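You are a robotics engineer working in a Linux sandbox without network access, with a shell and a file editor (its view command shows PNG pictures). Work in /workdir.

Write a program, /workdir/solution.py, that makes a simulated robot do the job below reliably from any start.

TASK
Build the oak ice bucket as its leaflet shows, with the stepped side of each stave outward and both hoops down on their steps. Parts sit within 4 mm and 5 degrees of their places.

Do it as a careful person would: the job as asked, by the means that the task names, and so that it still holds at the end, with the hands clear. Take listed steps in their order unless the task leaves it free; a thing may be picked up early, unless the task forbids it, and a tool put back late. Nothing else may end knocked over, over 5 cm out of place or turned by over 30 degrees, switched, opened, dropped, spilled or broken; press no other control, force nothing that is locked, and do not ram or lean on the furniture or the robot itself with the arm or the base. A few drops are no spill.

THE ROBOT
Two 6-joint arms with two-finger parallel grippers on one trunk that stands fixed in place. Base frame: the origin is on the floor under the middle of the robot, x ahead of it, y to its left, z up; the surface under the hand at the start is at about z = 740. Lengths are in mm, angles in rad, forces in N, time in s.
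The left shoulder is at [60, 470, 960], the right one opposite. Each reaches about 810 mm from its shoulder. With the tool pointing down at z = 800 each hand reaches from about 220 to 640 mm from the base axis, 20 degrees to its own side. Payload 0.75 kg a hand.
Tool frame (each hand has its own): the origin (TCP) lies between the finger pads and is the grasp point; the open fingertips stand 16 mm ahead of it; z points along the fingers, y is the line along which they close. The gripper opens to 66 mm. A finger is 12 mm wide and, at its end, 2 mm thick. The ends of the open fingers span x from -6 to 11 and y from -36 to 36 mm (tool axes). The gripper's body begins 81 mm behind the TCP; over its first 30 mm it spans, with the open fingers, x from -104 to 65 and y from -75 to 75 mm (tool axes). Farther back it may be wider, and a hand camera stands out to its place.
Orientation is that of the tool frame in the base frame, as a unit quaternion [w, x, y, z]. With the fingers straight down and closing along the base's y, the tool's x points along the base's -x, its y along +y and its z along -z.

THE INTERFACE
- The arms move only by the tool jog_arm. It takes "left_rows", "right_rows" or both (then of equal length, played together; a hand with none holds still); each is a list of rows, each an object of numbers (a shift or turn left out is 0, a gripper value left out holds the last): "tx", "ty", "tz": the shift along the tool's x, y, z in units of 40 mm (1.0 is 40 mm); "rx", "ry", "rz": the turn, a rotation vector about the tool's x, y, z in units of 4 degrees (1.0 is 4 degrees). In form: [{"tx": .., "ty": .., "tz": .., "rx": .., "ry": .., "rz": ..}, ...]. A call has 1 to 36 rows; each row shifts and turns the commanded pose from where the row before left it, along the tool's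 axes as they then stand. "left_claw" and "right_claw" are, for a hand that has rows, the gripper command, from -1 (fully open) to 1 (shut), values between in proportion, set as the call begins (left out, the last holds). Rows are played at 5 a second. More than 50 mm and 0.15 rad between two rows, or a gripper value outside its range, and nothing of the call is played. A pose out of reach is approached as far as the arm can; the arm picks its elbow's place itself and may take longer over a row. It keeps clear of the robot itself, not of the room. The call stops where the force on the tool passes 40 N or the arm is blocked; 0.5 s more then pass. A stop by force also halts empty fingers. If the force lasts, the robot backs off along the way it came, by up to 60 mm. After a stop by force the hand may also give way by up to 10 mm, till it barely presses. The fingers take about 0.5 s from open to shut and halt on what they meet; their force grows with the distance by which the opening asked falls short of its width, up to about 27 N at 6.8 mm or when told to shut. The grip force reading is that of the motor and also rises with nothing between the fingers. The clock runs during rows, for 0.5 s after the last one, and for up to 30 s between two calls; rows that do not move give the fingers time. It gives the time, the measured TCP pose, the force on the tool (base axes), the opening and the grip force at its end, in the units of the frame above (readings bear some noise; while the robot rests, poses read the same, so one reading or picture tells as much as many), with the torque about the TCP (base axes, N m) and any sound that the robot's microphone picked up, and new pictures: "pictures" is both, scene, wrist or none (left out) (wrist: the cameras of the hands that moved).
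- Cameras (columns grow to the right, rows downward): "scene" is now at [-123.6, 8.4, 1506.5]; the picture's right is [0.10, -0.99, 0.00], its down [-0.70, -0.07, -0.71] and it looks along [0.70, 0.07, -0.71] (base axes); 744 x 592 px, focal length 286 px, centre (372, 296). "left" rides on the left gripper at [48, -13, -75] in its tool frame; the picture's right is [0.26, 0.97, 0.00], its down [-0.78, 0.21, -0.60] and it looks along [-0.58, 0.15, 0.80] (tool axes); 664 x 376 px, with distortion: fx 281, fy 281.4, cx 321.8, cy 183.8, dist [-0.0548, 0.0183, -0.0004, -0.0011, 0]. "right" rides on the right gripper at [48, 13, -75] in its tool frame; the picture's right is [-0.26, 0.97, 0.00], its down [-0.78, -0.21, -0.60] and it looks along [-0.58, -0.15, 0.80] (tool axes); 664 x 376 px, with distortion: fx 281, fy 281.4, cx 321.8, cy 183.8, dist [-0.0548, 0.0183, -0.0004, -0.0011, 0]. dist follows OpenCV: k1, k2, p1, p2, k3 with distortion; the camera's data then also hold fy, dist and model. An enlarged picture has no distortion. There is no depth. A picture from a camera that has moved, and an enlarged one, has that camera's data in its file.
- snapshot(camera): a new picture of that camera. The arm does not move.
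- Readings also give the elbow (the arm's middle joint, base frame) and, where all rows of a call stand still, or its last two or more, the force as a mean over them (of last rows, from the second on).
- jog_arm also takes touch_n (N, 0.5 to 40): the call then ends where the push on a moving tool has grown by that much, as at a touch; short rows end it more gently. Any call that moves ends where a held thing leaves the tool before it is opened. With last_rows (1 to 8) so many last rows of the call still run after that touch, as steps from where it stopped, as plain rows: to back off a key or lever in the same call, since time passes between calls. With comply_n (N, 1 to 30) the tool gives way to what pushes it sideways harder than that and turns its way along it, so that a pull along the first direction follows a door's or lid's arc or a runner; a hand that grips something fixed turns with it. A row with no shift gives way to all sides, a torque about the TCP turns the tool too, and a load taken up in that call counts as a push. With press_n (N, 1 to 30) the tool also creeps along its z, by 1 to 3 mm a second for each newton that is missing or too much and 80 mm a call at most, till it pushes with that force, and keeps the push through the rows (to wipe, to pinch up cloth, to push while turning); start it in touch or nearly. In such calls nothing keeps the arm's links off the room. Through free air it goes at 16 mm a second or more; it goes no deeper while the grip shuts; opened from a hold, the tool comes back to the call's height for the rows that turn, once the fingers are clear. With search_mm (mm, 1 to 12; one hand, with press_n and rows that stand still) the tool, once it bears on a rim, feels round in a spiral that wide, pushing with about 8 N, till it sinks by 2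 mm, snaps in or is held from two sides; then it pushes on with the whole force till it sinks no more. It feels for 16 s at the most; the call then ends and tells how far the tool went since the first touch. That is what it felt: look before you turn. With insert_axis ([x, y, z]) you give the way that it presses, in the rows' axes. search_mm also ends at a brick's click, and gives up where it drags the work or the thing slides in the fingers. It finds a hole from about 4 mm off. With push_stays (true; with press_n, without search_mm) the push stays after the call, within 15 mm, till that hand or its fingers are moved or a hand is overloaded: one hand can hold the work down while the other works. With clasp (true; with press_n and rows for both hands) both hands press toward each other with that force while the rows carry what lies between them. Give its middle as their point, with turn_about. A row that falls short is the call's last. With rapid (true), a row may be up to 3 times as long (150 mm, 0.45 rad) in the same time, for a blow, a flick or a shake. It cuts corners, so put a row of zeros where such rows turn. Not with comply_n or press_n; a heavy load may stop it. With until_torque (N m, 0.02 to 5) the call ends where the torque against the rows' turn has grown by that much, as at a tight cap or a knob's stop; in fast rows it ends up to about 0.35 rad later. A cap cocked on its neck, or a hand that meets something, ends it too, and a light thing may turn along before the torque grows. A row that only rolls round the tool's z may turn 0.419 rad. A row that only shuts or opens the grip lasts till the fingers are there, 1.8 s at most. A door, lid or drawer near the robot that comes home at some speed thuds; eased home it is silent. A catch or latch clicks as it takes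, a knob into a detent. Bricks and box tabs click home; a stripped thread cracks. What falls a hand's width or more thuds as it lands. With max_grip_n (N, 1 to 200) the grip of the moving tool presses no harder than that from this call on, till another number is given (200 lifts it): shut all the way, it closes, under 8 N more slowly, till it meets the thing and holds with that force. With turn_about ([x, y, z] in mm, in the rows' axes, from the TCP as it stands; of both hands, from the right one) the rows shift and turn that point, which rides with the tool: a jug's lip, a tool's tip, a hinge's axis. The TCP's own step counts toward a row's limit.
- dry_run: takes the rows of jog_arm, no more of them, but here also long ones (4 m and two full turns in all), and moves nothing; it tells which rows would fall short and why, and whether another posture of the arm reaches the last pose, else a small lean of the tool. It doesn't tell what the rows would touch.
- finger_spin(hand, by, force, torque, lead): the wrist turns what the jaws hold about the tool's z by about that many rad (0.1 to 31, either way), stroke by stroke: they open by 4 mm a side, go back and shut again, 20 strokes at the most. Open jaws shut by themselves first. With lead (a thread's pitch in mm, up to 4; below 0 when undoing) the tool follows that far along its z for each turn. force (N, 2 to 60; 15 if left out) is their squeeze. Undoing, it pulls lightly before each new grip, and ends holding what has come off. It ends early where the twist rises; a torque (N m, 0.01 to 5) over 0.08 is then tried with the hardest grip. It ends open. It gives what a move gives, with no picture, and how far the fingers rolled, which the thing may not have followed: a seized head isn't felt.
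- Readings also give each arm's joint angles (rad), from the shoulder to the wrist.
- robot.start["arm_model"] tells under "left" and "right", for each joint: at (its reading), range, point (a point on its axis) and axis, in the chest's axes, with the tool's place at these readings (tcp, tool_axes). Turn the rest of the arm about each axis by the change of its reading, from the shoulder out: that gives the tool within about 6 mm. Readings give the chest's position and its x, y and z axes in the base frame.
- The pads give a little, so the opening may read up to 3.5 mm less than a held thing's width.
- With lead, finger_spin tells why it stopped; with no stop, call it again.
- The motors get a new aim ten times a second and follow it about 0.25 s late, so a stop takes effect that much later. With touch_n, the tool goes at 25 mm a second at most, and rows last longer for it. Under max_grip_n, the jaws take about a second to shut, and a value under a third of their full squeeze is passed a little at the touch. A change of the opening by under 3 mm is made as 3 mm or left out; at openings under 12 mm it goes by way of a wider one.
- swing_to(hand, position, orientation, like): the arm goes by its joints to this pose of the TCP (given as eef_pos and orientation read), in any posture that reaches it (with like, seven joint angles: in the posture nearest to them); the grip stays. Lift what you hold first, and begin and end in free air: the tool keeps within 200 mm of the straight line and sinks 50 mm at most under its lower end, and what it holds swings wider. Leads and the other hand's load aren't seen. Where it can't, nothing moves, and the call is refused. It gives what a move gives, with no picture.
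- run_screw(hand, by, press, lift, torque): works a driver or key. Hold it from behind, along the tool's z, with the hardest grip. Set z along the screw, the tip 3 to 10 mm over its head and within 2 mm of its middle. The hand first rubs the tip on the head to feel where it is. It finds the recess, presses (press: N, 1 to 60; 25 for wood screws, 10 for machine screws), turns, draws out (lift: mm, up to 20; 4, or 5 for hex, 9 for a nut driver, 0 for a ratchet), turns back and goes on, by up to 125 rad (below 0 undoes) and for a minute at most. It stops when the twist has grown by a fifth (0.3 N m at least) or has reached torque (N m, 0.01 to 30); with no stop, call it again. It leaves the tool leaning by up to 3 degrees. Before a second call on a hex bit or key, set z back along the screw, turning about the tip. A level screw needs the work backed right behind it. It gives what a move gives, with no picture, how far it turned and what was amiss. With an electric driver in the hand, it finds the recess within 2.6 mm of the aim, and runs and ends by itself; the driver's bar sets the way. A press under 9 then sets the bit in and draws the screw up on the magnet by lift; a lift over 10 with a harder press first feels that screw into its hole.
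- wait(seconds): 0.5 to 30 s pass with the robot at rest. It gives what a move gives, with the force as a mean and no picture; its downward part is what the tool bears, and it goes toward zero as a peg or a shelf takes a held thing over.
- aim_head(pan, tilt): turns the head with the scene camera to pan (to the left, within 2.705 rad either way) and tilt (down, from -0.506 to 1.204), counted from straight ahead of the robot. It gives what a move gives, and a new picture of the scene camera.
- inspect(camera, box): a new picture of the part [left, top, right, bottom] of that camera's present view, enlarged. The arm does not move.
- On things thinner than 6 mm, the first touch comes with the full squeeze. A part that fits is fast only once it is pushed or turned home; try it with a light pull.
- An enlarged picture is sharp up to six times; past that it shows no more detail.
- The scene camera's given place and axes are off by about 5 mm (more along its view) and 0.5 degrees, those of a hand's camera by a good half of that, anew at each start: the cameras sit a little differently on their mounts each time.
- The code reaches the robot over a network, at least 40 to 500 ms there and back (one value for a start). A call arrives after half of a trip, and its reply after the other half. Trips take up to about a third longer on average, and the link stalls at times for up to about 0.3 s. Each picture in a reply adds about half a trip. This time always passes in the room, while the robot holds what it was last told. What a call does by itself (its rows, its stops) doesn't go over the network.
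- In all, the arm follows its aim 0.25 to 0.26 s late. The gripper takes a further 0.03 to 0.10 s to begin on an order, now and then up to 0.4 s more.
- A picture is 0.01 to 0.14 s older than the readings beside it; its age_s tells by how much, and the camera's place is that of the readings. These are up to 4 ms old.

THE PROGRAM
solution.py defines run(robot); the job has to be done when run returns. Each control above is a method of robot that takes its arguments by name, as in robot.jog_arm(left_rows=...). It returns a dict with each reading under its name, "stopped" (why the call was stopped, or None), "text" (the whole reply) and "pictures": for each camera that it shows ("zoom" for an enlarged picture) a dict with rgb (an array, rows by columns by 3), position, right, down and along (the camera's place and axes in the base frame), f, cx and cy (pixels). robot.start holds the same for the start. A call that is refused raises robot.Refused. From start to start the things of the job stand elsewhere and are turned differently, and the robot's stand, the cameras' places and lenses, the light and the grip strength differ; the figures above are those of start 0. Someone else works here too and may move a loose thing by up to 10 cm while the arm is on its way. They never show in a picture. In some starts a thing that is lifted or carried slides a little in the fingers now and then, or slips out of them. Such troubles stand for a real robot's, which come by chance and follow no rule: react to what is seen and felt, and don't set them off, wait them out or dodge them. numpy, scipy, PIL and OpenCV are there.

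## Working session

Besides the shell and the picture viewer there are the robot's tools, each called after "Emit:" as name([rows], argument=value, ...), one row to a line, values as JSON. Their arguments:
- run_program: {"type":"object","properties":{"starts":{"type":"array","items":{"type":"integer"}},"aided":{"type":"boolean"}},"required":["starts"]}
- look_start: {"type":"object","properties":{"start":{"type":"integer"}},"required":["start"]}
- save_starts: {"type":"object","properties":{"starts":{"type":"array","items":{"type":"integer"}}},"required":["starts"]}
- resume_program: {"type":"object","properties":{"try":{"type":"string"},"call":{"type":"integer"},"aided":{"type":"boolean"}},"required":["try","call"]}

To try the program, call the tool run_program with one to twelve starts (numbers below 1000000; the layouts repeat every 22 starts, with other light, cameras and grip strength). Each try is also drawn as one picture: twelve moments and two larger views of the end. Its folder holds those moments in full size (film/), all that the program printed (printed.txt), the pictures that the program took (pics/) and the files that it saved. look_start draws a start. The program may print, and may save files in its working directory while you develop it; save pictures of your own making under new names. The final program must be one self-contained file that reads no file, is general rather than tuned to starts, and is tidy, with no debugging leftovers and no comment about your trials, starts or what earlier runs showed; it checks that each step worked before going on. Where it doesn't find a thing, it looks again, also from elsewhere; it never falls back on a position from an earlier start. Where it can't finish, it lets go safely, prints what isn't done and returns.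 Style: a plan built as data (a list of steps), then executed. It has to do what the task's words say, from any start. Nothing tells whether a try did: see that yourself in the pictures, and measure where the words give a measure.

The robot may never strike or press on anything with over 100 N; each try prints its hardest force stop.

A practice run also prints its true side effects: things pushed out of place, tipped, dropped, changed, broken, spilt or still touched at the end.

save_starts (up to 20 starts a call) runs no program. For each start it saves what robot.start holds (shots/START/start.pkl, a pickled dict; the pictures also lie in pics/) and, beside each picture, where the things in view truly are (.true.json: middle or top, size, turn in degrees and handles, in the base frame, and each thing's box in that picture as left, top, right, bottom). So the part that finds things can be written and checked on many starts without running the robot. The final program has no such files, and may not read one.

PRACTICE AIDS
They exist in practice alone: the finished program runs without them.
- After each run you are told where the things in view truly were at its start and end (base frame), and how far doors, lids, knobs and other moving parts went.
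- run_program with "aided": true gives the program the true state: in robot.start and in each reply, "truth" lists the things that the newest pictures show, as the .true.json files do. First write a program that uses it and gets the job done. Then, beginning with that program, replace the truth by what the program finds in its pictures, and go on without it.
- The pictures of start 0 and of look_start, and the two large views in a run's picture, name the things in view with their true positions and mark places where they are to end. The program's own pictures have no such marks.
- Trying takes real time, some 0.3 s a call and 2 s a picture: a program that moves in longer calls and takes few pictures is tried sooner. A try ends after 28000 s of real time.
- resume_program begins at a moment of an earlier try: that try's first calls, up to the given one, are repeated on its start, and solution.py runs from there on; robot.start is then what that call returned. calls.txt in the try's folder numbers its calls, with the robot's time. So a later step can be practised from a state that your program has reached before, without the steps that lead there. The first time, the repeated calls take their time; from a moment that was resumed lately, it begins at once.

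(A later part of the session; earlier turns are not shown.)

Emit:
run_program(starts=[20,21,60,61,62,63,66,67,68,69,70,71])

```text
start 20: the program ran to its end; ended at 1974 s after 1174 calls; force stops 0; side effects: none; picture: runs/029_start20/film.png
truly, at the start (base frame, mm): bucket bottom middle [527.0, -75.0, 753.0], turned -56.0 degrees; oak stave middle [509.0, 242.0, 768.0], turned -72.0 degrees; oak stave middle [354.0, 4.0, 746.0], turned -30.0 degrees; oak stave middle [475.0, 109.0, 754.0], turned 179.0 degrees; oak stave middle [432.0, 92.0, 812.0], turned -90.0 degrees; oak stave middle [631.0, 116.0, 757.0], turned 148.0 degrees; oak stave middle [510.0, 196.0, 812.0], turned -90.0 degrees; oak stave middle [401.0, 300.0, 748.0], turned 139.0 degrees; oak stave middle [669.0, 84.0, 746.0], turned 94.0 degrees; oak stave middle [633.0, 204.0, 763.0], turned -85.0 degrees; oak stave middle [397.0, 256.0, 770.0], turned 100.0 degrees; oak stave middle [495.0, 196.0, 808.0], turned 93.0 degrees; oak stave middle [320.0, 214.0, 746.0], turned -123.0 degrees; black hoop middle [587.0, -290.0, 757.0], turned -90.0 degrees; brass hoop middle [433.0, -450.0, 757.0], turned -90.0 degrees; steel liner middle [595.0, -455.0, 802.0], turned -90.0 degrees
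truly, at the end (base frame, mm): bucket bottom middle [429.0, -93.0, 753.0], turned -59.0 degrees; oak stave middle [428.0, -28.0, 814.0], turned -179.0 degrees; oak stave middle [484.0, -59.0, 814.0], turned 121.0 degrees; oak stave middle [462.0, -148.0, 814.0], turned 31.0 degrees; oak stave middle [460.0, -36.0, 814.0], turned 151.0 degrees; oak stave middle [373.0, -126.0, 814.0], turned -59.0 degrees; oak stave middle [398.0, -149.0, 814.0], turned -29.0 degrees; oak stave middle [485.0, -124.0, 814.0], turned 61.0 degrees; oak stave middle [364.0, -94.0, 814.0], turned -89.0 degrees; oak stave middle [373.0, -61.0, 814.0], turned -119.0 degrees; oak stave middle [493.0, -91.0, 814.0], turned 90.0 degrees; oak stave middle [430.0, -157.0, 814.0], turned 1.0 degrees; oak stave middle [396.0, -37.0, 814.0], turned -150.0 degrees; black hoop middle [429.0, -93.0, 793.0], turned -92.0 degrees; brass hoop middle [428.0, -92.0, 853.0], turned -63.0 degrees; steel liner middle [428.0, -94.0, 820.0], turned -37.0 degrees
stave 3: a stave is not where it was seen
stave 11: the fingers did not get hold of a stave
The ice bucket is built.

start 21: the program ran to its end; ended at 2088 s after 1172 calls; force stops 0; side effects: none; picture: runs/029_start21/film.png
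truly, at the start (base frame, mm): bucket bottom middle [513.0, 5.0, 753.0], turned 91.0 degrees; oak stave middle [377.0, 198.0, 768.0], turned 103.0 degrees; oak stave middle [369.0, 279.0, 763.0], turned 87.0 degrees; oak stave middle [401.0, 445.0, 756.0], turned -5.0 degrees; oak stave middle [613.0, 181.0, 762.0], turned -71.0 degrees; oak stave middle [457.0, 463.0, 747.0], turned 25.0 degrees; oak stave middle [343.0, 400.0, 753.0], turned 15.0 degrees; oak stave middle [619.0, 216.0, 763.0], turned -76.0 degrees; oak stave middle [424.0, 112.0, 747.0], turned -72.0 degrees; oak stave middle [542.0, 360.0, 812.0], turned -86.0 degrees; oak stave middle [584.0, 333.0, 761.0], turned 103.0 degrees; oak stave middle [470.0, 289.0, 768.0], turned 87.0 degrees; oak stave middle [602.0, 168.0, 749.0], turned 170.0 degrees; black hoop middle [553.0, -177.0, 757.0], turned -92.0 degrees; brass hoop middle [340.0, -328.0, 757.0], turned 19.0 degrees; steel liner middle [556.0, -342.0, 802.0], turned -92.0 degrees
truly, at the end (base frame, mm): bucket bottom middle [376.0, 30.0, 753.0], turned 94.0 degrees; oak stave middle [434.0, 1.0, 814.0], turned 64.0 degrees; oak stave middle [381.0, -35.0, 814.0], turned 4.0 degrees; oak stave middle [430.0, 66.0, 814.0], turned 124.0 degrees; oak stave middle [340.0, 83.0, 814.0], turned -147.0 degrees; oak stave middle [371.0, 94.0, 814.0], turned -176.0 degrees; oak stave middle [404.0, 88.0, 814.0], turned 154.0 degrees; oak stave middle [322.0, -6.0, 814.0], turned -55.0 degrees; oak stave middle [412.0, -24.0, 814.0], turned 34.0 degrees; oak stave middle [441.0, 34.0, 814.0], turned 95.0 degrees; oak stave middle [312.0, 25.0, 814.0], turned -85.0 degrees; oak stave middle [348.0, -28.0, 814.0], turned -26.0 degrees;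 oak stave middle [318.0, 59.0, 814.0], turned -116.0 degrees; black hoop middle [376.0, 29.0, 793.0], turned -62.0 degrees; brass hoop middle [377.0, 29.0, 853.0], turned 126.0 degrees; bucket lid middle [377.0, 30.0, 888.0], turned -145.0 degrees
stave 5: the fingers did not get hold of a stave
steel liner: the steel liner is not where it was seen
The ice bucket is built.

start 60: the program ran to its end; ended at 2135 s after 1138 calls; force stops 0; side effects: none; picture: runs/029_start60/film.png
truly, at the start (base frame, mm): bucket bottom middle [590.0, -92.0, 753.0], turned -124.0 degrees; oak stave middle [376.0, 258.0, 747.0], turned -15.0 degrees; oak stave middle [473.0, 283.0, 752.0], turned -4.0 degrees; oak stave middle [618.0, 203.0, 766.0], turned -120.0 degrees; oak stave middle [464.0, 318.0, 760.0], turned -91.0 degrees; oak stave middle [336.0, 120.0, 747.0], turned 136.0 degrees; oak stave middle [514.0, 83.0, 771.0], turned -87.0 degrees; oak stave middle [632.0, 36.0, 747.0], turned -78.0 degrees; oak stave middle [535.0, 139.0, 771.0], turned -85.0 degrees; oak stave middle [583.0, 260.0, 812.0], turned -91.0 degrees; oak stave middle [411.0, 234.0, 770.0], turned 89.0 degrees; oak stave middle [548.0, 216.0, 755.0], turned 6.0 degrees; oak stave middle [611.0, 358.0, 746.0], turned 164.0 degrees; black hoop middle [587.0, -290.0, 757.0], turned -90.0 degrees; brass hoop middle [366.0, -455.0, 757.0], turned -81.0 degrees; steel liner middle [555.0, -462.0, 802.0], turned 15.0 degrees
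truly, at the end (base frame, mm): bucket bottom middle [373.0, -50.0, 753.0], turned -126.0 degrees; oak stave middle [335.0, -101.0, 814.0], turned -36.0 degrees; oak stave middle [348.0, 10.0, 814.0], turned -157.0 degrees; oak stave middle [400.0, -109.0, 814.0], turned 24.0 degrees; oak stave middle [380.0, 15.0, 814.0], turned 173.0 degrees; oak stave middle [438.0, -56.0, 814.0], turned 84.0 degrees; oak stave middle [432.0, -24.0, 814.0], turned 114.0 degrees; oak stave middle [656.0, -43.0, 748.0], turned -150.0 degrees; oak stave middle [322.0, -11.0, 814.0], turned -126.0 degrees; oak stave middle [412.0, 3.0, 814.0], turned 144.0 degrees; oak stave middle [426.0, -88.0, 814.0], turned 54.0 degrees; oak stave middle [314.0, -75.0, 814.0], turned -66.0 degrees; oak stave middle [366.0, -113.0, 814.0], turned -6.0 degrees; black hoop middle [587.0, -290.0, 757.0], turned -90.0 degrees; brass hoop middle [366.0, -455.0, 757.0], turned -81.0 degrees; steel liner middle [555.0, -462.0, 802.0], turned 15.0 degrees
stave 11: the fingers did not get hold of a stave
stave 11: a straight move leaves the arm's reach
stave 11: a straight move leaves the arm's reach
stave 11: a straight move leaves the arm's reach
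stave 12: a straight move leaves the arm's reach
stave 12: no stave is found that can be gripped
stave 12: a stave is not where it was seen
stave 12: no stave is found that can be gripped
stave 12: a stave is not where it was seen
stave 12: no stave is found that can be gripped
stave 12: no stave is found that can be gripped
stave 12: no stave is found that can be gripped
stave 12: no stave is found that can be gripped
stave 12: a stave is not where it was seen
stave 12: no stave is found that can be gripped
stave 12: no stave is found that can be gripped
stave 12: no stave is found that can be gripped
stave 12: no stave is found that can be gripped
stave 12: no stave is found that can be gripped
stave 12: no stave is found that can be gripped
stave 12: no stave is found that can be gripped
stave 12: no stave is found that can be gripped
stave 12: no stave is found that can be gripped
stave 12: no stave is found that can be gripped
Not done: stave 12, counting the staves, black hoop, brass hoop, counting the staves under the hoops, steel liner, lid, taking the hands clear

start 61: the program ran to its end; ended at 1836 s after 1137 calls; force stops 0; side effects: none; picture: runs/029_start61/film.png
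truly, at the start (base frame, mm): bucket bottom middle [463.0, 27.0, 753.0], turned 168.0 degrees; oak stave middle [550.0, 449.0, 747.0], turned -40.0 degrees; oak stave middle [455.0, 359.0, 771.0], turned -38.0 degrees; oak stave middle [395.0, 243.0, 812.0], turned -85.0 degrees; oak stave middle [405.0, 150.0, 767.0], turned 2.0 degrees; oak stave middle [365.0, 424.0, 747.0], turned 54.0 degrees; oak stave middle [465.0, 298.0, 812.0], turned -87.0 degrees; oak stave middle [469.0, 230.0, 776.0], turned 118.0 degrees; oak stave middle [347.0, 273.0, 750.0], turned 176.0 degrees; oak stave middle [527.0, 252.0, 809.0], turned -82.0 degrees; oak stave middle [453.0, 161.0, 761.0], turned -160.0 degrees; oak stave middle [547.0, 253.0, 812.0], turned -86.0 degrees; oak stave middle [287.0, 240.0, 747.0], turned 165.0 degrees; black hoop middle [537.0, -190.0, 757.0], turned -90.0 degrees; brass hoop middle [338.0, -355.0, 757.0], turned -13.0 degrees; steel liner middle [545.0, -355.0, 802.0], turned -90.0 degrees
truly, at the end (base frame, mm): bucket bottom middle [421.0, 8.0, 753.0], turned 172.0 degrees; oak stave middle [360.0, -16.0, 814.0], turned -69.0 degrees; oak stave middle [444.0, -52.0, 814.0], turned 21.0 degrees; oak stave middle [460.0, 58.0, 814.0], turned 142.0 degrees; oak stave middle [484.0, -1.0, 814.0], turned 83.0 degrees; oak stave middle [412.0, -56.0, 814.0], turned -8.0 degrees; oak stave middle [480.0, 32.0, 814.0], turned 112.0 degrees; oak stave middle [471.0, -32.0, 814.0], turned 52.0 degrees; oak stave middle [356.0, 17.0, 814.0], turned -98.0 degrees; oak stave middle [397.0, 68.0, 814.0], turned -160.0 degrees; oak stave middle [430.0, 72.0, 814.0], turned 171.0 degrees; oak stave middle [370.0, 48.0, 814.0], turned -128.0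 degrees; oak stave middle [381.0, -43.0, 814.0], turned -38.0 degrees; black hoop middle [420.0, 7.0, 793.0], turned -43.0 degrees; brass hoop middle [420.0, 8.0, 853.0], turned 132.0 degrees; bucket lid middle [420.0, 8.0, 887.0], turned 108.0 degrees
stave 6: the fingers did not get hold of a stave
stave 6: the fingers did not get hold of a stave
stave 6: the fingers did not get hold of a stave
The ice bucket is built.

start 62: the program ran to its end; ended at 211 s after 118 calls; force stops 0; side effects: none; picture: runs/029_start62/film.png
truly, at the start (base frame, mm): bucket bottom middle [524.0, -18.0, 753.0], turned 110.0 degrees; oak stave middle [432.0, 358.0, 746.0], turned -173.0 degrees; oak stave middle [489.0, 435.0, 746.0], turned -153.0 degrees; oak stave middle [376.0, 223.0, 747.0], turned 85.0 degrees; oak stave middle [363.0, 173.0, 746.0], turned -97.0 degrees; oak stave middle [566.0, 286.0, 771.0], turned 26.0 degrees; oak stave middle [523.0, 269.0, 754.0], turned 179.0 degrees; oak stave middle [618.0, 300.0, 809.0], turned -70.0 degrees; oak stave middle [614.0, 375.0, 746.0], turned 142.0 degrees; oak stave middle [641.0, 285.0, 812.0], turned -93.0 degrees; oak stave middle [672.0, 174.0, 765.0], turned -94.0 degrees; oak stave middle [445.0, 173.0, 755.0], turned -11.0 degrees; oak stave middle [575.0, 147.0, 771.0], turned -102.0 degrees; black hoop middle [614.0, -223.0, 757.0], turned -91.0 degrees; brass hoop middle [458.0, -382.0, 757.0], turned -91.0 degrees; steel liner middle [620.0, -388.0, 802.0], turned -91.0 degrees
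truly, at the end (base frame, mm): bucket bottom middle [617.0, 9.0, 753.0], turned 111.0 degrees; oak stave middle [432.0, 358.0, 746.0], turned -173.0 degrees; oak stave middle [489.0, 435.0, 746.0], turned -153.0 degrees; oak stave middle [376.0, 223.0, 747.0], turned 85.0 degrees; oak stave middle [363.0, 173.0, 746.0], turned -97.0 degrees; oak stave middle [566.0, 286.0, 771.0], turned 26.0 degrees; oak stave middle [523.0, 269.0, 754.0], turned 179.0 degrees; oak stave middle [618.0, 300.0, 809.0], turned -70.0 degrees; oak stave middle [614.0, 375.0, 746.0], turned 142.0 degrees; oak stave middle [641.0, 285.0, 812.0], turned -93.0 degrees; oak stave middle [672.0, 174.0, 765.0], turned -94.0 degrees; oak stave middle [445.0, 173.0, 755.0], turned -11.0 degrees; oak stave middle [575.0, 147.0, 771.0], turned -102.0 degrees; black hoop middle [614.0, -223.0, 757.0], turned -91.0 degrees; brass hoop middle [458.0, -382.0, 757.0], turned -91.0 degrees; steel liner middle [620.0, -388.0, 802.0], turned -91.0 degrees
bringing the bottom within reach: the bottom's rim is out of reach
bringing the bottom within reach: the bottom's rim is out of reach
bringing the bottom within reach: the bottom's rim is out of reach
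bringing the bottom within reach: the bottom's rim is out of reach
bringing the bottom within reach: the bottom's rim is out of reach
Not done: bringing the bottom within reach, stave 1, stave 2, stave 3, stave 4, stave 5, stave 6, stave 7, stave 8, stave 9, stave 10, stave 11, stave 12, counting the staves, black hoop, brass hoop, counting the staves under the hoops, steel liner, lid, taking the hands clear

start 63: the program ran to its end; ended at 1777 s after 1175 calls; force stops 0; side effects: none; picture: runs/029_start63/film.png
truly, at the start (base frame, mm): bucket bottom middle [417.0, 113.0, 753.0], turned -99.0 degrees; oak stave middle [373.0, 565.0, 747.0], turned 15.0 degrees; oak stave middle [397.0, 397.0, 812.0], turned -91.0 degrees; oak stave middle [397.0, 345.0, 812.0], turned -91.0 degrees; oak stave middle [363.0, 196.0, 747.0], turned 140.0 degrees; oak stave middle [289.0, 402.0, 746.0], turned -78.0 degrees; oak stave middle [472.0, 396.0, 812.0], turned -91.0 degrees; oak stave middle [472.0, 344.0, 812.0], turned -91.0 degrees; oak stave middle [450.0, 206.0, 762.0], turned -38.0 degrees; oak stave middle [437.0, 449.0, 754.0], turned -178.0 degrees; oak stave middle [544.0, 509.0, 750.0], turned 131.0 degrees; oak stave middle [638.0, 264.0, 774.0], turned -49.0 degrees; oak stave middle [435.0, 286.0, 752.0], turned 177.0 degrees; black hoop middle [501.0, -80.0, 757.0], turned -87.0 degrees; brass hoop middle [356.0, -248.0, 757.0], turned -87.0 degrees; steel liner middle [518.0, -244.0, 802.0], turned -87.0 degrees
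truly, at the end (base frame, mm): bucket bottom middle [418.0, 113.0, 753.0], turned -99.0 degrees; oak stave middle [407.0, 49.0, 814.0], turned -10.0 degrees; oak stave middle [458.0, 163.0, 814.0], turned 141.0 degrees; oak stave middle [428.0, 176.0, 814.0], turned 171.0 degrees; oak stave middle [468.0, 72.0, 814.0], turned 51.0 degrees; oak stave middle [354.0, 123.0, 814.0], turned -99.0 degrees; oak stave middle [395.0, 173.0, 814.0], turned -159.0 degrees; oak stave middle [481.0, 102.0, 814.0], turned 80.0 degrees; oak stave middle [478.0, 136.0, 814.0], turned 111.0 degrees; oak stave middle [376.0, 63.0, 814.0], turned -40.0 degrees; oak stave middle [368.0, 154.0, 814.0], turned -129.0 degrees; oak stave middle [440.0, 52.0, 814.0], turned 20.0 degrees; oak stave middle [357.0, 90.0, 814.0], turned -70.0 degrees; black hoop middle [418.0, 113.0, 793.0], turned -36.0 degrees; brass hoop middle [417.0, 113.0, 853.0], turned 54.0 degrees; bucket lid middle [418.0, 112.0, 888.0], turned -100.0 degrees
stave 2: what the left hand held has slipped out
stave 2: the fingers did not get hold of a stave
stave 8: the fingers did not get hold of a stave
The ice bucket is built.

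start 66: the program ran to its end; ended at 1704 s after 1062 calls; force stops 0; side effects: none; picture: runs/029_start66/film.png
truly, at the start (base frame, mm): bucket bottom middle [526.0, 29.0, 753.0], turned -96.0 degrees; oak stave middle [479.0, 325.0, 771.0], turned 98.0 degrees; oak stave middle [553.0, 405.0, 760.0], turned -53.0 degrees; oak stave middle [482.0, 243.0, 812.0], turned -90.0 degrees; oak stave middle [482.0, 192.0, 812.0], turned -90.0 degrees; oak stave middle [611.0, 456.0, 746.0], turned 112.0 degrees; oak stave middle [609.0, 393.0, 762.0], turned -36.0 degrees; oak stave middle [356.0, 330.0, 747.0], turned 152.0 degrees; oak stave middle [379.0, 275.0, 751.0], turned -159.0 degrees; oak stave middle [632.0, 348.0, 812.0], turned -90.0 degrees; oak stave middle [454.0, 289.0, 762.0], turned -86.0 degrees; oak stave middle [632.0, 244.0, 812.0], turned -90.0 degrees; oak stave middle [650.0, 97.0, 747.0], turned -149.0 degrees; black hoop middle [608.0, -189.0, 757.0], turned -91.0 degrees; brass hoop middle [453.0, -347.0, 757.0], turned -91.0 degrees; steel liner middle [615.0, -354.0, 802.0], turned -91.0 degrees
truly, at the end (base frame, mm): bucket bottom middle [431.0, 37.0, 753.0], turned -92.0 degrees; oak stave middle [400.0, 94.0, 814.0], turned -153.0 degrees; oak stave middle [397.0, -18.0, 814.0], turned -31.0 degrees; oak stave middle [487.0, 67.0, 814.0], turned 119.0 degrees; oak stave middle [495.0, 35.0, 814.0], turned 89.0 degrees; oak stave middle [373.0, 6.0, 814.0], turned -62.0 degrees; oak stave middle [366.0, 39.0, 814.0], turned -92.0 degrees; oak stave middle [461.0, -20.0, 814.0], turned 28.0 degrees; oak stave middle [485.0, 3.0, 814.0], turned 59.0 degrees; oak stave middle [433.0, 101.0, 814.0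], turned 177.0 degrees; oak stave middle [376.0, 71.0, 814.0], turned -122.0 degrees; oak stave middle [465.0, 92.0, 814.0], turned 148.0 degrees; oak stave middle [428.0, -28.0, 814.0], turned -2.0 degrees; black hoop middle [430.0, 37.0, 793.0], turned -67.0 degrees; brass hoop middle [430.0, 37.0, 853.0], turned 68.0 degrees; steel liner middle [431.0, 36.0, 820.0], turned -50.0 degrees
stave 3: a straight move leaves the arm's reach
The ice bucket is built.

start 67: the program ran to its end; ended at 1909 s after 1212 calls; force stops 1, the hardest at 50 N; side effects: none; picture: runs/029_start67/film.png
truly, at the start (base frame, mm): bucket bottom middle [555.0, 77.0, 753.0], turned -80.0 degrees; oak stave middle [452.0, 347.0, 768.0], turned -143.0 degrees; oak stave middle [544.0, 420.0, 753.0], turned -178.0 degrees; oak stave middle [391.0, 274.0, 760.0], turned 96.0 degrees; oak stave middle [505.0, 421.0, 768.0], turned 120.0 degrees; oak stave middle [376.0, 417.0, 752.0], turned 147.0 degrees; oak stave middle [304.0, 482.0, 747.0], turned 93.0 degrees; oak stave middle [489.0, 287.0, 770.0], turned 176.0 degrees; oak stave middle [577.0, 242.0, 768.0], turned -102.0 degrees; oak stave middle [695.0, 407.0, 756.0], turned -97.0 degrees; oak stave middle [582.0, 347.0, 812.0], turned -89.0 degrees; oak stave middle [595.0, 307.0, 769.0], turned 78.0 degrees; oak stave middle [528.0, 321.0, 770.0], turned 25.0 degrees; black hoop middle [599.0, -120.0, 757.0], turned -173.0 degrees; brass hoop middle [365.0, -289.0, 757.0], turned 81.0 degrees; steel liner middle [596.0, -304.0, 802.0], turned -90.0 degrees
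truly, at the end (base frame, mm): bucket bottom middle [372.0, 74.0, 753.0], turned -77.0 degrees; oak stave middle [435.0, 88.0, 814.0], turned 103.0 degrees; oak stave middle [358.0, 136.0, 814.0], turned -167.0 degrees; oak stave middle [325.0, 30.0, 814.0], turned -47.0 degrees; oak stave middle [416.0, 27.0, 814.0], turned 43.0 degrees; oak stave middle [310.0, 60.0, 814.0], turned -78.0 degrees; oak stave middle [420.0, 117.0, 814.0], turned 132.0 degrees; oak stave middle [353.0, 12.0, 814.0], turned -17.0 degrees; oak stave middle [387.0, 11.0, 814.0], turned 13.0 degrees; oak stave middle [329.0, 121.0, 814.0], turned -137.0 degrees; oak stave middle [434.0, 55.0, 814.0], turned 73.0 degrees; oak stave middle [392.0, 135.0, 814.0], turned 163.0 degrees; oak stave middle [311.0, 93.0, 814.0], turned -108.0 degrees; black hoop middle [372.0, 74.0, 793.0], turned -163.0 degrees; brass hoop middle [372.0, 74.0, 853.0], turned -131.0 degrees; bucket lid middle [373.0, 74.0, 887.0], turned -155.0 degrees
The ice bucket is built.

start 68: the program ran to its end; ended at 1730 s after 1150 calls; force stops 0; side effects: none; picture: runs/029_start68/film.png
truly, at the start (base frame, mm): bucket bottom middle [439.0, 112.0, 753.0], turned 51.0 degrees; oak stave middle [555.0, 502.0, 756.0], turned -81.0 degrees; oak stave middle [307.0, 225.0, 756.0], turned 139.0 degrees; oak stave middle [635.0, 252.0, 767.0], turned 87.0 degrees; oak stave middle [460.0, 431.0, 775.0], turned -110.0 degrees; oak stave middle [451.0, 376.0, 771.0], turned -62.0 degrees; oak stave middle [332.0, 341.0, 748.0], turned 178.0 degrees; oak stave middle [469.0, 304.0, 773.0], turned 95.0 degrees; oak stave middle [555.0, 303.0, 771.0], turned -101.0 degrees; oak stave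 middle [345.0, 400.0, 765.0], turned 88.0 degrees; oak stave middle [533.0, 396.0, 812.0], turned -90.0 degrees; oak stave middle [533.0, 345.0, 812.0], turned -89.0 degrees; oak stave middle [333.0, 484.0, 746.0], turned 165.0 degrees; black hoop middle [537.0, -90.0, 757.0], turned -90.0 degrees; brass hoop middle [327.0, -257.0, 757.0], turned -172.0 degrees; steel liner middle [545.0, -255.0, 802.0], turned -90.0 degrees
truly, at the end (base frame, mm): bucket bottom middle [389.0, 120.0, 753.0], turned 54.0 degrees; oak stave middle [363.0, 179.0, 814.0], turned -156.0 degrees; oak stave middle [441.0, 81.0, 814.0], turned 54.0 degrees; oak stave middle [415.0, 61.0, 814.0], turned 23.0 degrees; oak stave middle [337.0, 158.0, 814.0], turned -126.0 degrees; oak stave middle [330.0, 93.0, 814.0], turned -66.0 degrees; oak stave middle [352.0, 67.0, 814.0], turned -36.0 degrees; oak stave middle [427.0, 172.0, 814.0], turned 145.0 degrees; oak stave middle [325.0, 126.0, 814.0], turned -95.0 degrees; oak stave middle [396.0, 184.0, 814.0], turned 174.0 degrees; oak stave middle [448.0, 146.0, 814.0], turned 114.0 degrees; oak stave middle [453.0, 113.0, 814.0], turned 84.0 degrees; oak stave middle [383.0, 56.0, 814.0], turned -6.0 degrees; black hoop middle [389.0, 120.0, 793.0], turned -61.0 degrees; brass hoop middle [389.0, 120.0, 853.0], turned 145.0 degrees; steel liner middle [389.0, 121.0, 820.0], turned 6.0 degrees
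The ice bucket is built.

start 69: the program ran to its end; ended at 1561 s after 1104 calls; force stops 0; side effects: none; picture: runs/029_start69/film.png
truly, at the start (base frame, mm): bucket bottom middle [520.0, -19.0, 753.0], turned -8.0 degrees; oak stave middle [336.0, 327.0, 750.0], turned 142.0 degrees; oak stave middle [460.0, 373.0, 747.0], turned -59.0 degrees; oak stave middle [464.0, 181.0, 779.0], turned -88.0 degrees; oak stave middle [277.0, 199.0, 746.0], turned -108.0 degrees; oak stave middle [458.0, 298.0, 812.0], turned -91.0 degrees; oak stave middle [526.0, 114.0, 769.0], turned 170.0 degrees; oak stave middle [402.0, 45.0, 746.0], turned 24.0 degrees; oak stave middle [420.0, 311.0, 760.0], turned 7.0 degrees; oak stave middle [502.0, 309.0, 752.0], turned -3.0 degrees; oak stave middle [532.0, 194.0, 779.0], turned -112.0 degrees; oak stave middle [343.0, 217.0, 757.0], turned 30.0 degrees; oak stave middle [448.0, 155.0, 771.0], turned 89.0 degrees; black hoop middle [548.0, -243.0, 757.0], turned -92.0 degrees; brass hoop middle [390.0, -398.0, 757.0], turned -92.0 degrees; steel liner middle [551.0, -408.0, 802.0], turned -92.0 degrees
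truly, at the end (base frame, mm): bucket bottom middle [427.0, -42.0, 753.0], turned -12.0 degrees; oak stave middle [414.0, -104.0, 814.0], turned -12.0 degrees; oak stave middle [364.0, -28.0, 814.0], turned -102.0 degrees; oak stave middle [489.0, -22.0, 814.0], turned 108.0 degrees; oak stave middle [475.0, -85.0, 814.0], turned 46.0 degrees; oak stave middle [471.0, 6.0, 814.0], turned 138.0 degrees; oak stave middle [441.0, 22.0, 814.0], turned 168.0 degrees; oak stave middle [408.0, 20.0, 814.0], turned -163.0 degrees; oak stave middle [366.0, -61.0, 814.0], turned -72.0 degrees; oak stave middle [384.0, -89.0, 814.0], turned -42.0 degrees; oak stave middle [379.0, 2.0, 814.0], turned -132.0 degrees; oak stave middle [447.0, -103.0, 814.0], turned 17.0 degrees; oak stave middle [490.0, -55.0, 814.0], turned 78.0 degrees; black hoop middle [428.0, -41.0, 793.0], turned -23.0 degrees; brass hoop middle [427.0, -41.0, 853.0], turned -18.0 degrees; steel liner middle [426.0, -40.0, 820.0], turned 4.0 degrees
The ice bucket is built.

start 70: the program ran to its end; ended at 1912 s after 1315 calls; force stops 0; side effects: none; picture: runs/029_start70/film.png
truly, at the start (base frame, mm): bucket bottom middle [483.0, -72.0, 753.0], turned -77.0 degrees; oak stave middle [383.0, 248.0, 812.0], turned -90.0 degrees; oak stave middle [385.0, 196.0, 812.0], turned -90.0 degrees; oak stave middle [461.0, 253.0, 771.0], turned -90.0 degrees; oak stave middle [458.0, 32.0, 752.0], turned -69.0 degrees; oak stave middle [537.0, 331.0, 747.0], turned -71.0 degrees; oak stave middle [581.0, 10.0, 747.0], turned -133.0 degrees; oak stave middle [458.0, 144.0, 812.0], turned -90.0 degrees; oak stave middle [571.0, 202.0, 765.0], turned -84.0 degrees; oak stave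 middle [533.0, 248.0, 812.0], turned -90.0 degrees; oak stave middle [343.0, 356.0, 746.0], turned -156.0 degrees; oak stave middle [364.0, 176.0, 797.0], turned 92.0 degrees; oak stave middle [562.0, 53.0, 757.0], turned -51.0 degrees; black hoop middle [523.0, -276.0, 757.0], turned -86.0 degrees; brass hoop middle [363.0, -448.0, 757.0], turned 13.0 degrees; steel liner middle [541.0, -440.0, 802.0], turned -86.0 degrees
truly, at the end (base frame, mm): bucket bottom middle [378.0, -79.0, 753.0], turned -82.0 degrees; oak stave middle [402.0, -19.0, 814.0], turned 159.0 degrees; oak stave middle [418.0, -130.0, 814.0], turned 38.0 degrees; oak stave middle [354.0, -139.0, 814.0], turned -21.0 degrees; oak stave middle [338.0, -29.0, 814.0], turned -142.0 degrees; oak stave middle [315.0, -89.0, 814.0], turned -82.0 degrees; oak stave middle [441.0, -70.0, 814.0], turned 98.0 degrees; oak stave middle [438.0, -103.0, 814.0], turned 68.0 degrees; oak stave middle [318.0, -55.0, 814.0], turned -112.0 degrees; oak stave middle [369.0, -16.0, 814.0], turned -172.0 degrees; oak stave middle [328.0, -119.0, 814.0], turned -52.0 degrees; oak stave middle [387.0, -143.0, 814.0], turned 8.0 degrees; oak stave middle [429.0, -39.0, 814.0], turned 129.0 degrees; black hoop middle [379.0, -80.0, 793.0], turned -77.0 degrees; brass hoop middle [379.0, -80.0, 853.0], turned -78.0 degrees; bucket lid middle [378.0, -80.0, 888.0], turned 93.0 degrees
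stave 3: a stave is not where it was seen
stave 6: the left arm finds no free way
stave 7: the fingers did not get hold of a stave
stave 7: the left arm finds no free way
The ice bucket is built.

start 71: the program ran to its end; ended at 2106 s after 1146 calls; force stops 0; side effects: none; picture: runs/029_start71/film.png
truly, at the start (base frame, mm): bucket bottom middle [564.0, 45.0, 753.0], turned -111.0 degrees; oak stave middle [433.0, 348.0, 812.0], turned -92.0 degrees; oak stave middle [514.0, 328.0, 772.0], turned -78.0 degrees; oak stave middle [426.0, 187.0, 771.0], turned 89.0 degrees; oak stave middle [599.0, 385.0, 757.0], turned 84.0 degrees; oak stave middle [416.0, 432.0, 746.0], turned -134.0 degrees; oak stave middle [465.0, 278.0, 774.0], turned 3.0 degrees; oak stave middle [665.0, 296.0, 746.0], turned 34.0 degrees; oak stave middle [322.0, 214.0, 746.0], turned -80.0 degrees; oak stave middle [412.0, 329.0, 765.0], turned -179.0 degrees; oak stave middle [647.0, 428.0, 747.0], turned -77.0 degrees; oak stave middle [358.0, 344.0, 756.0], turned 23.0 degrees; oak stave middle [526.0, 261.0, 768.0], turned -142.0 degrees; black hoop middle [581.0, -155.0, 757.0], turned -90.0 degrees; brass hoop middle [426.0, -314.0, 757.0], turned -90.0 degrees; steel liner middle [588.0, -320.0, 802.0], turned -90.0 degrees
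truly, at the end (base frame, mm): bucket bottom middle [376.0, 42.0, 753.0], turned -109.0 degrees; oak stave middle [440.0, 53.0, 814.0], turned 100.0 degrees; oak stave middle [364.0, 106.0, 814.0], turned -170.0 degrees; oak stave middle [437.0, 21.0, 814.0], turned 70.0 degrees; oak stave middle [315.0, 63.0, 814.0], turned -110.0 degrees; oak stave middle [328.0, 0.0, 814.0], turned -49.0 degrees; oak stave middle [398.0, 103.0, 814.0], turned 160.0 degrees; oak stave middle [313.0, 30.0, 814.0], turned -79.0 degrees; oak stave middle [388.0, -22.0, 814.0], turned 11.0 degrees; oak stave middle [334.0, 91.0, 814.0], turned -140.0 degrees; oak stave middle [425.0, 84.0, 814.0], turned 130.0 degrees; oak stave middle [355.0, -19.0, 814.0], turned -19.0 degrees; oak stave middle [418.0, -7.0, 814.0], turned 41.0 degrees; black hoop middle [376.0, 42.0, 793.0], turned -92.0 degrees; brass hoop middle [376.0, 42.0, 853.0], turned 24.0 degrees; steel liner middle [377.0, 40.0, 820.0], turned 24.0 degrees
stave 11: the fingers did not get hold of a stave
The ice bucket is built.
```

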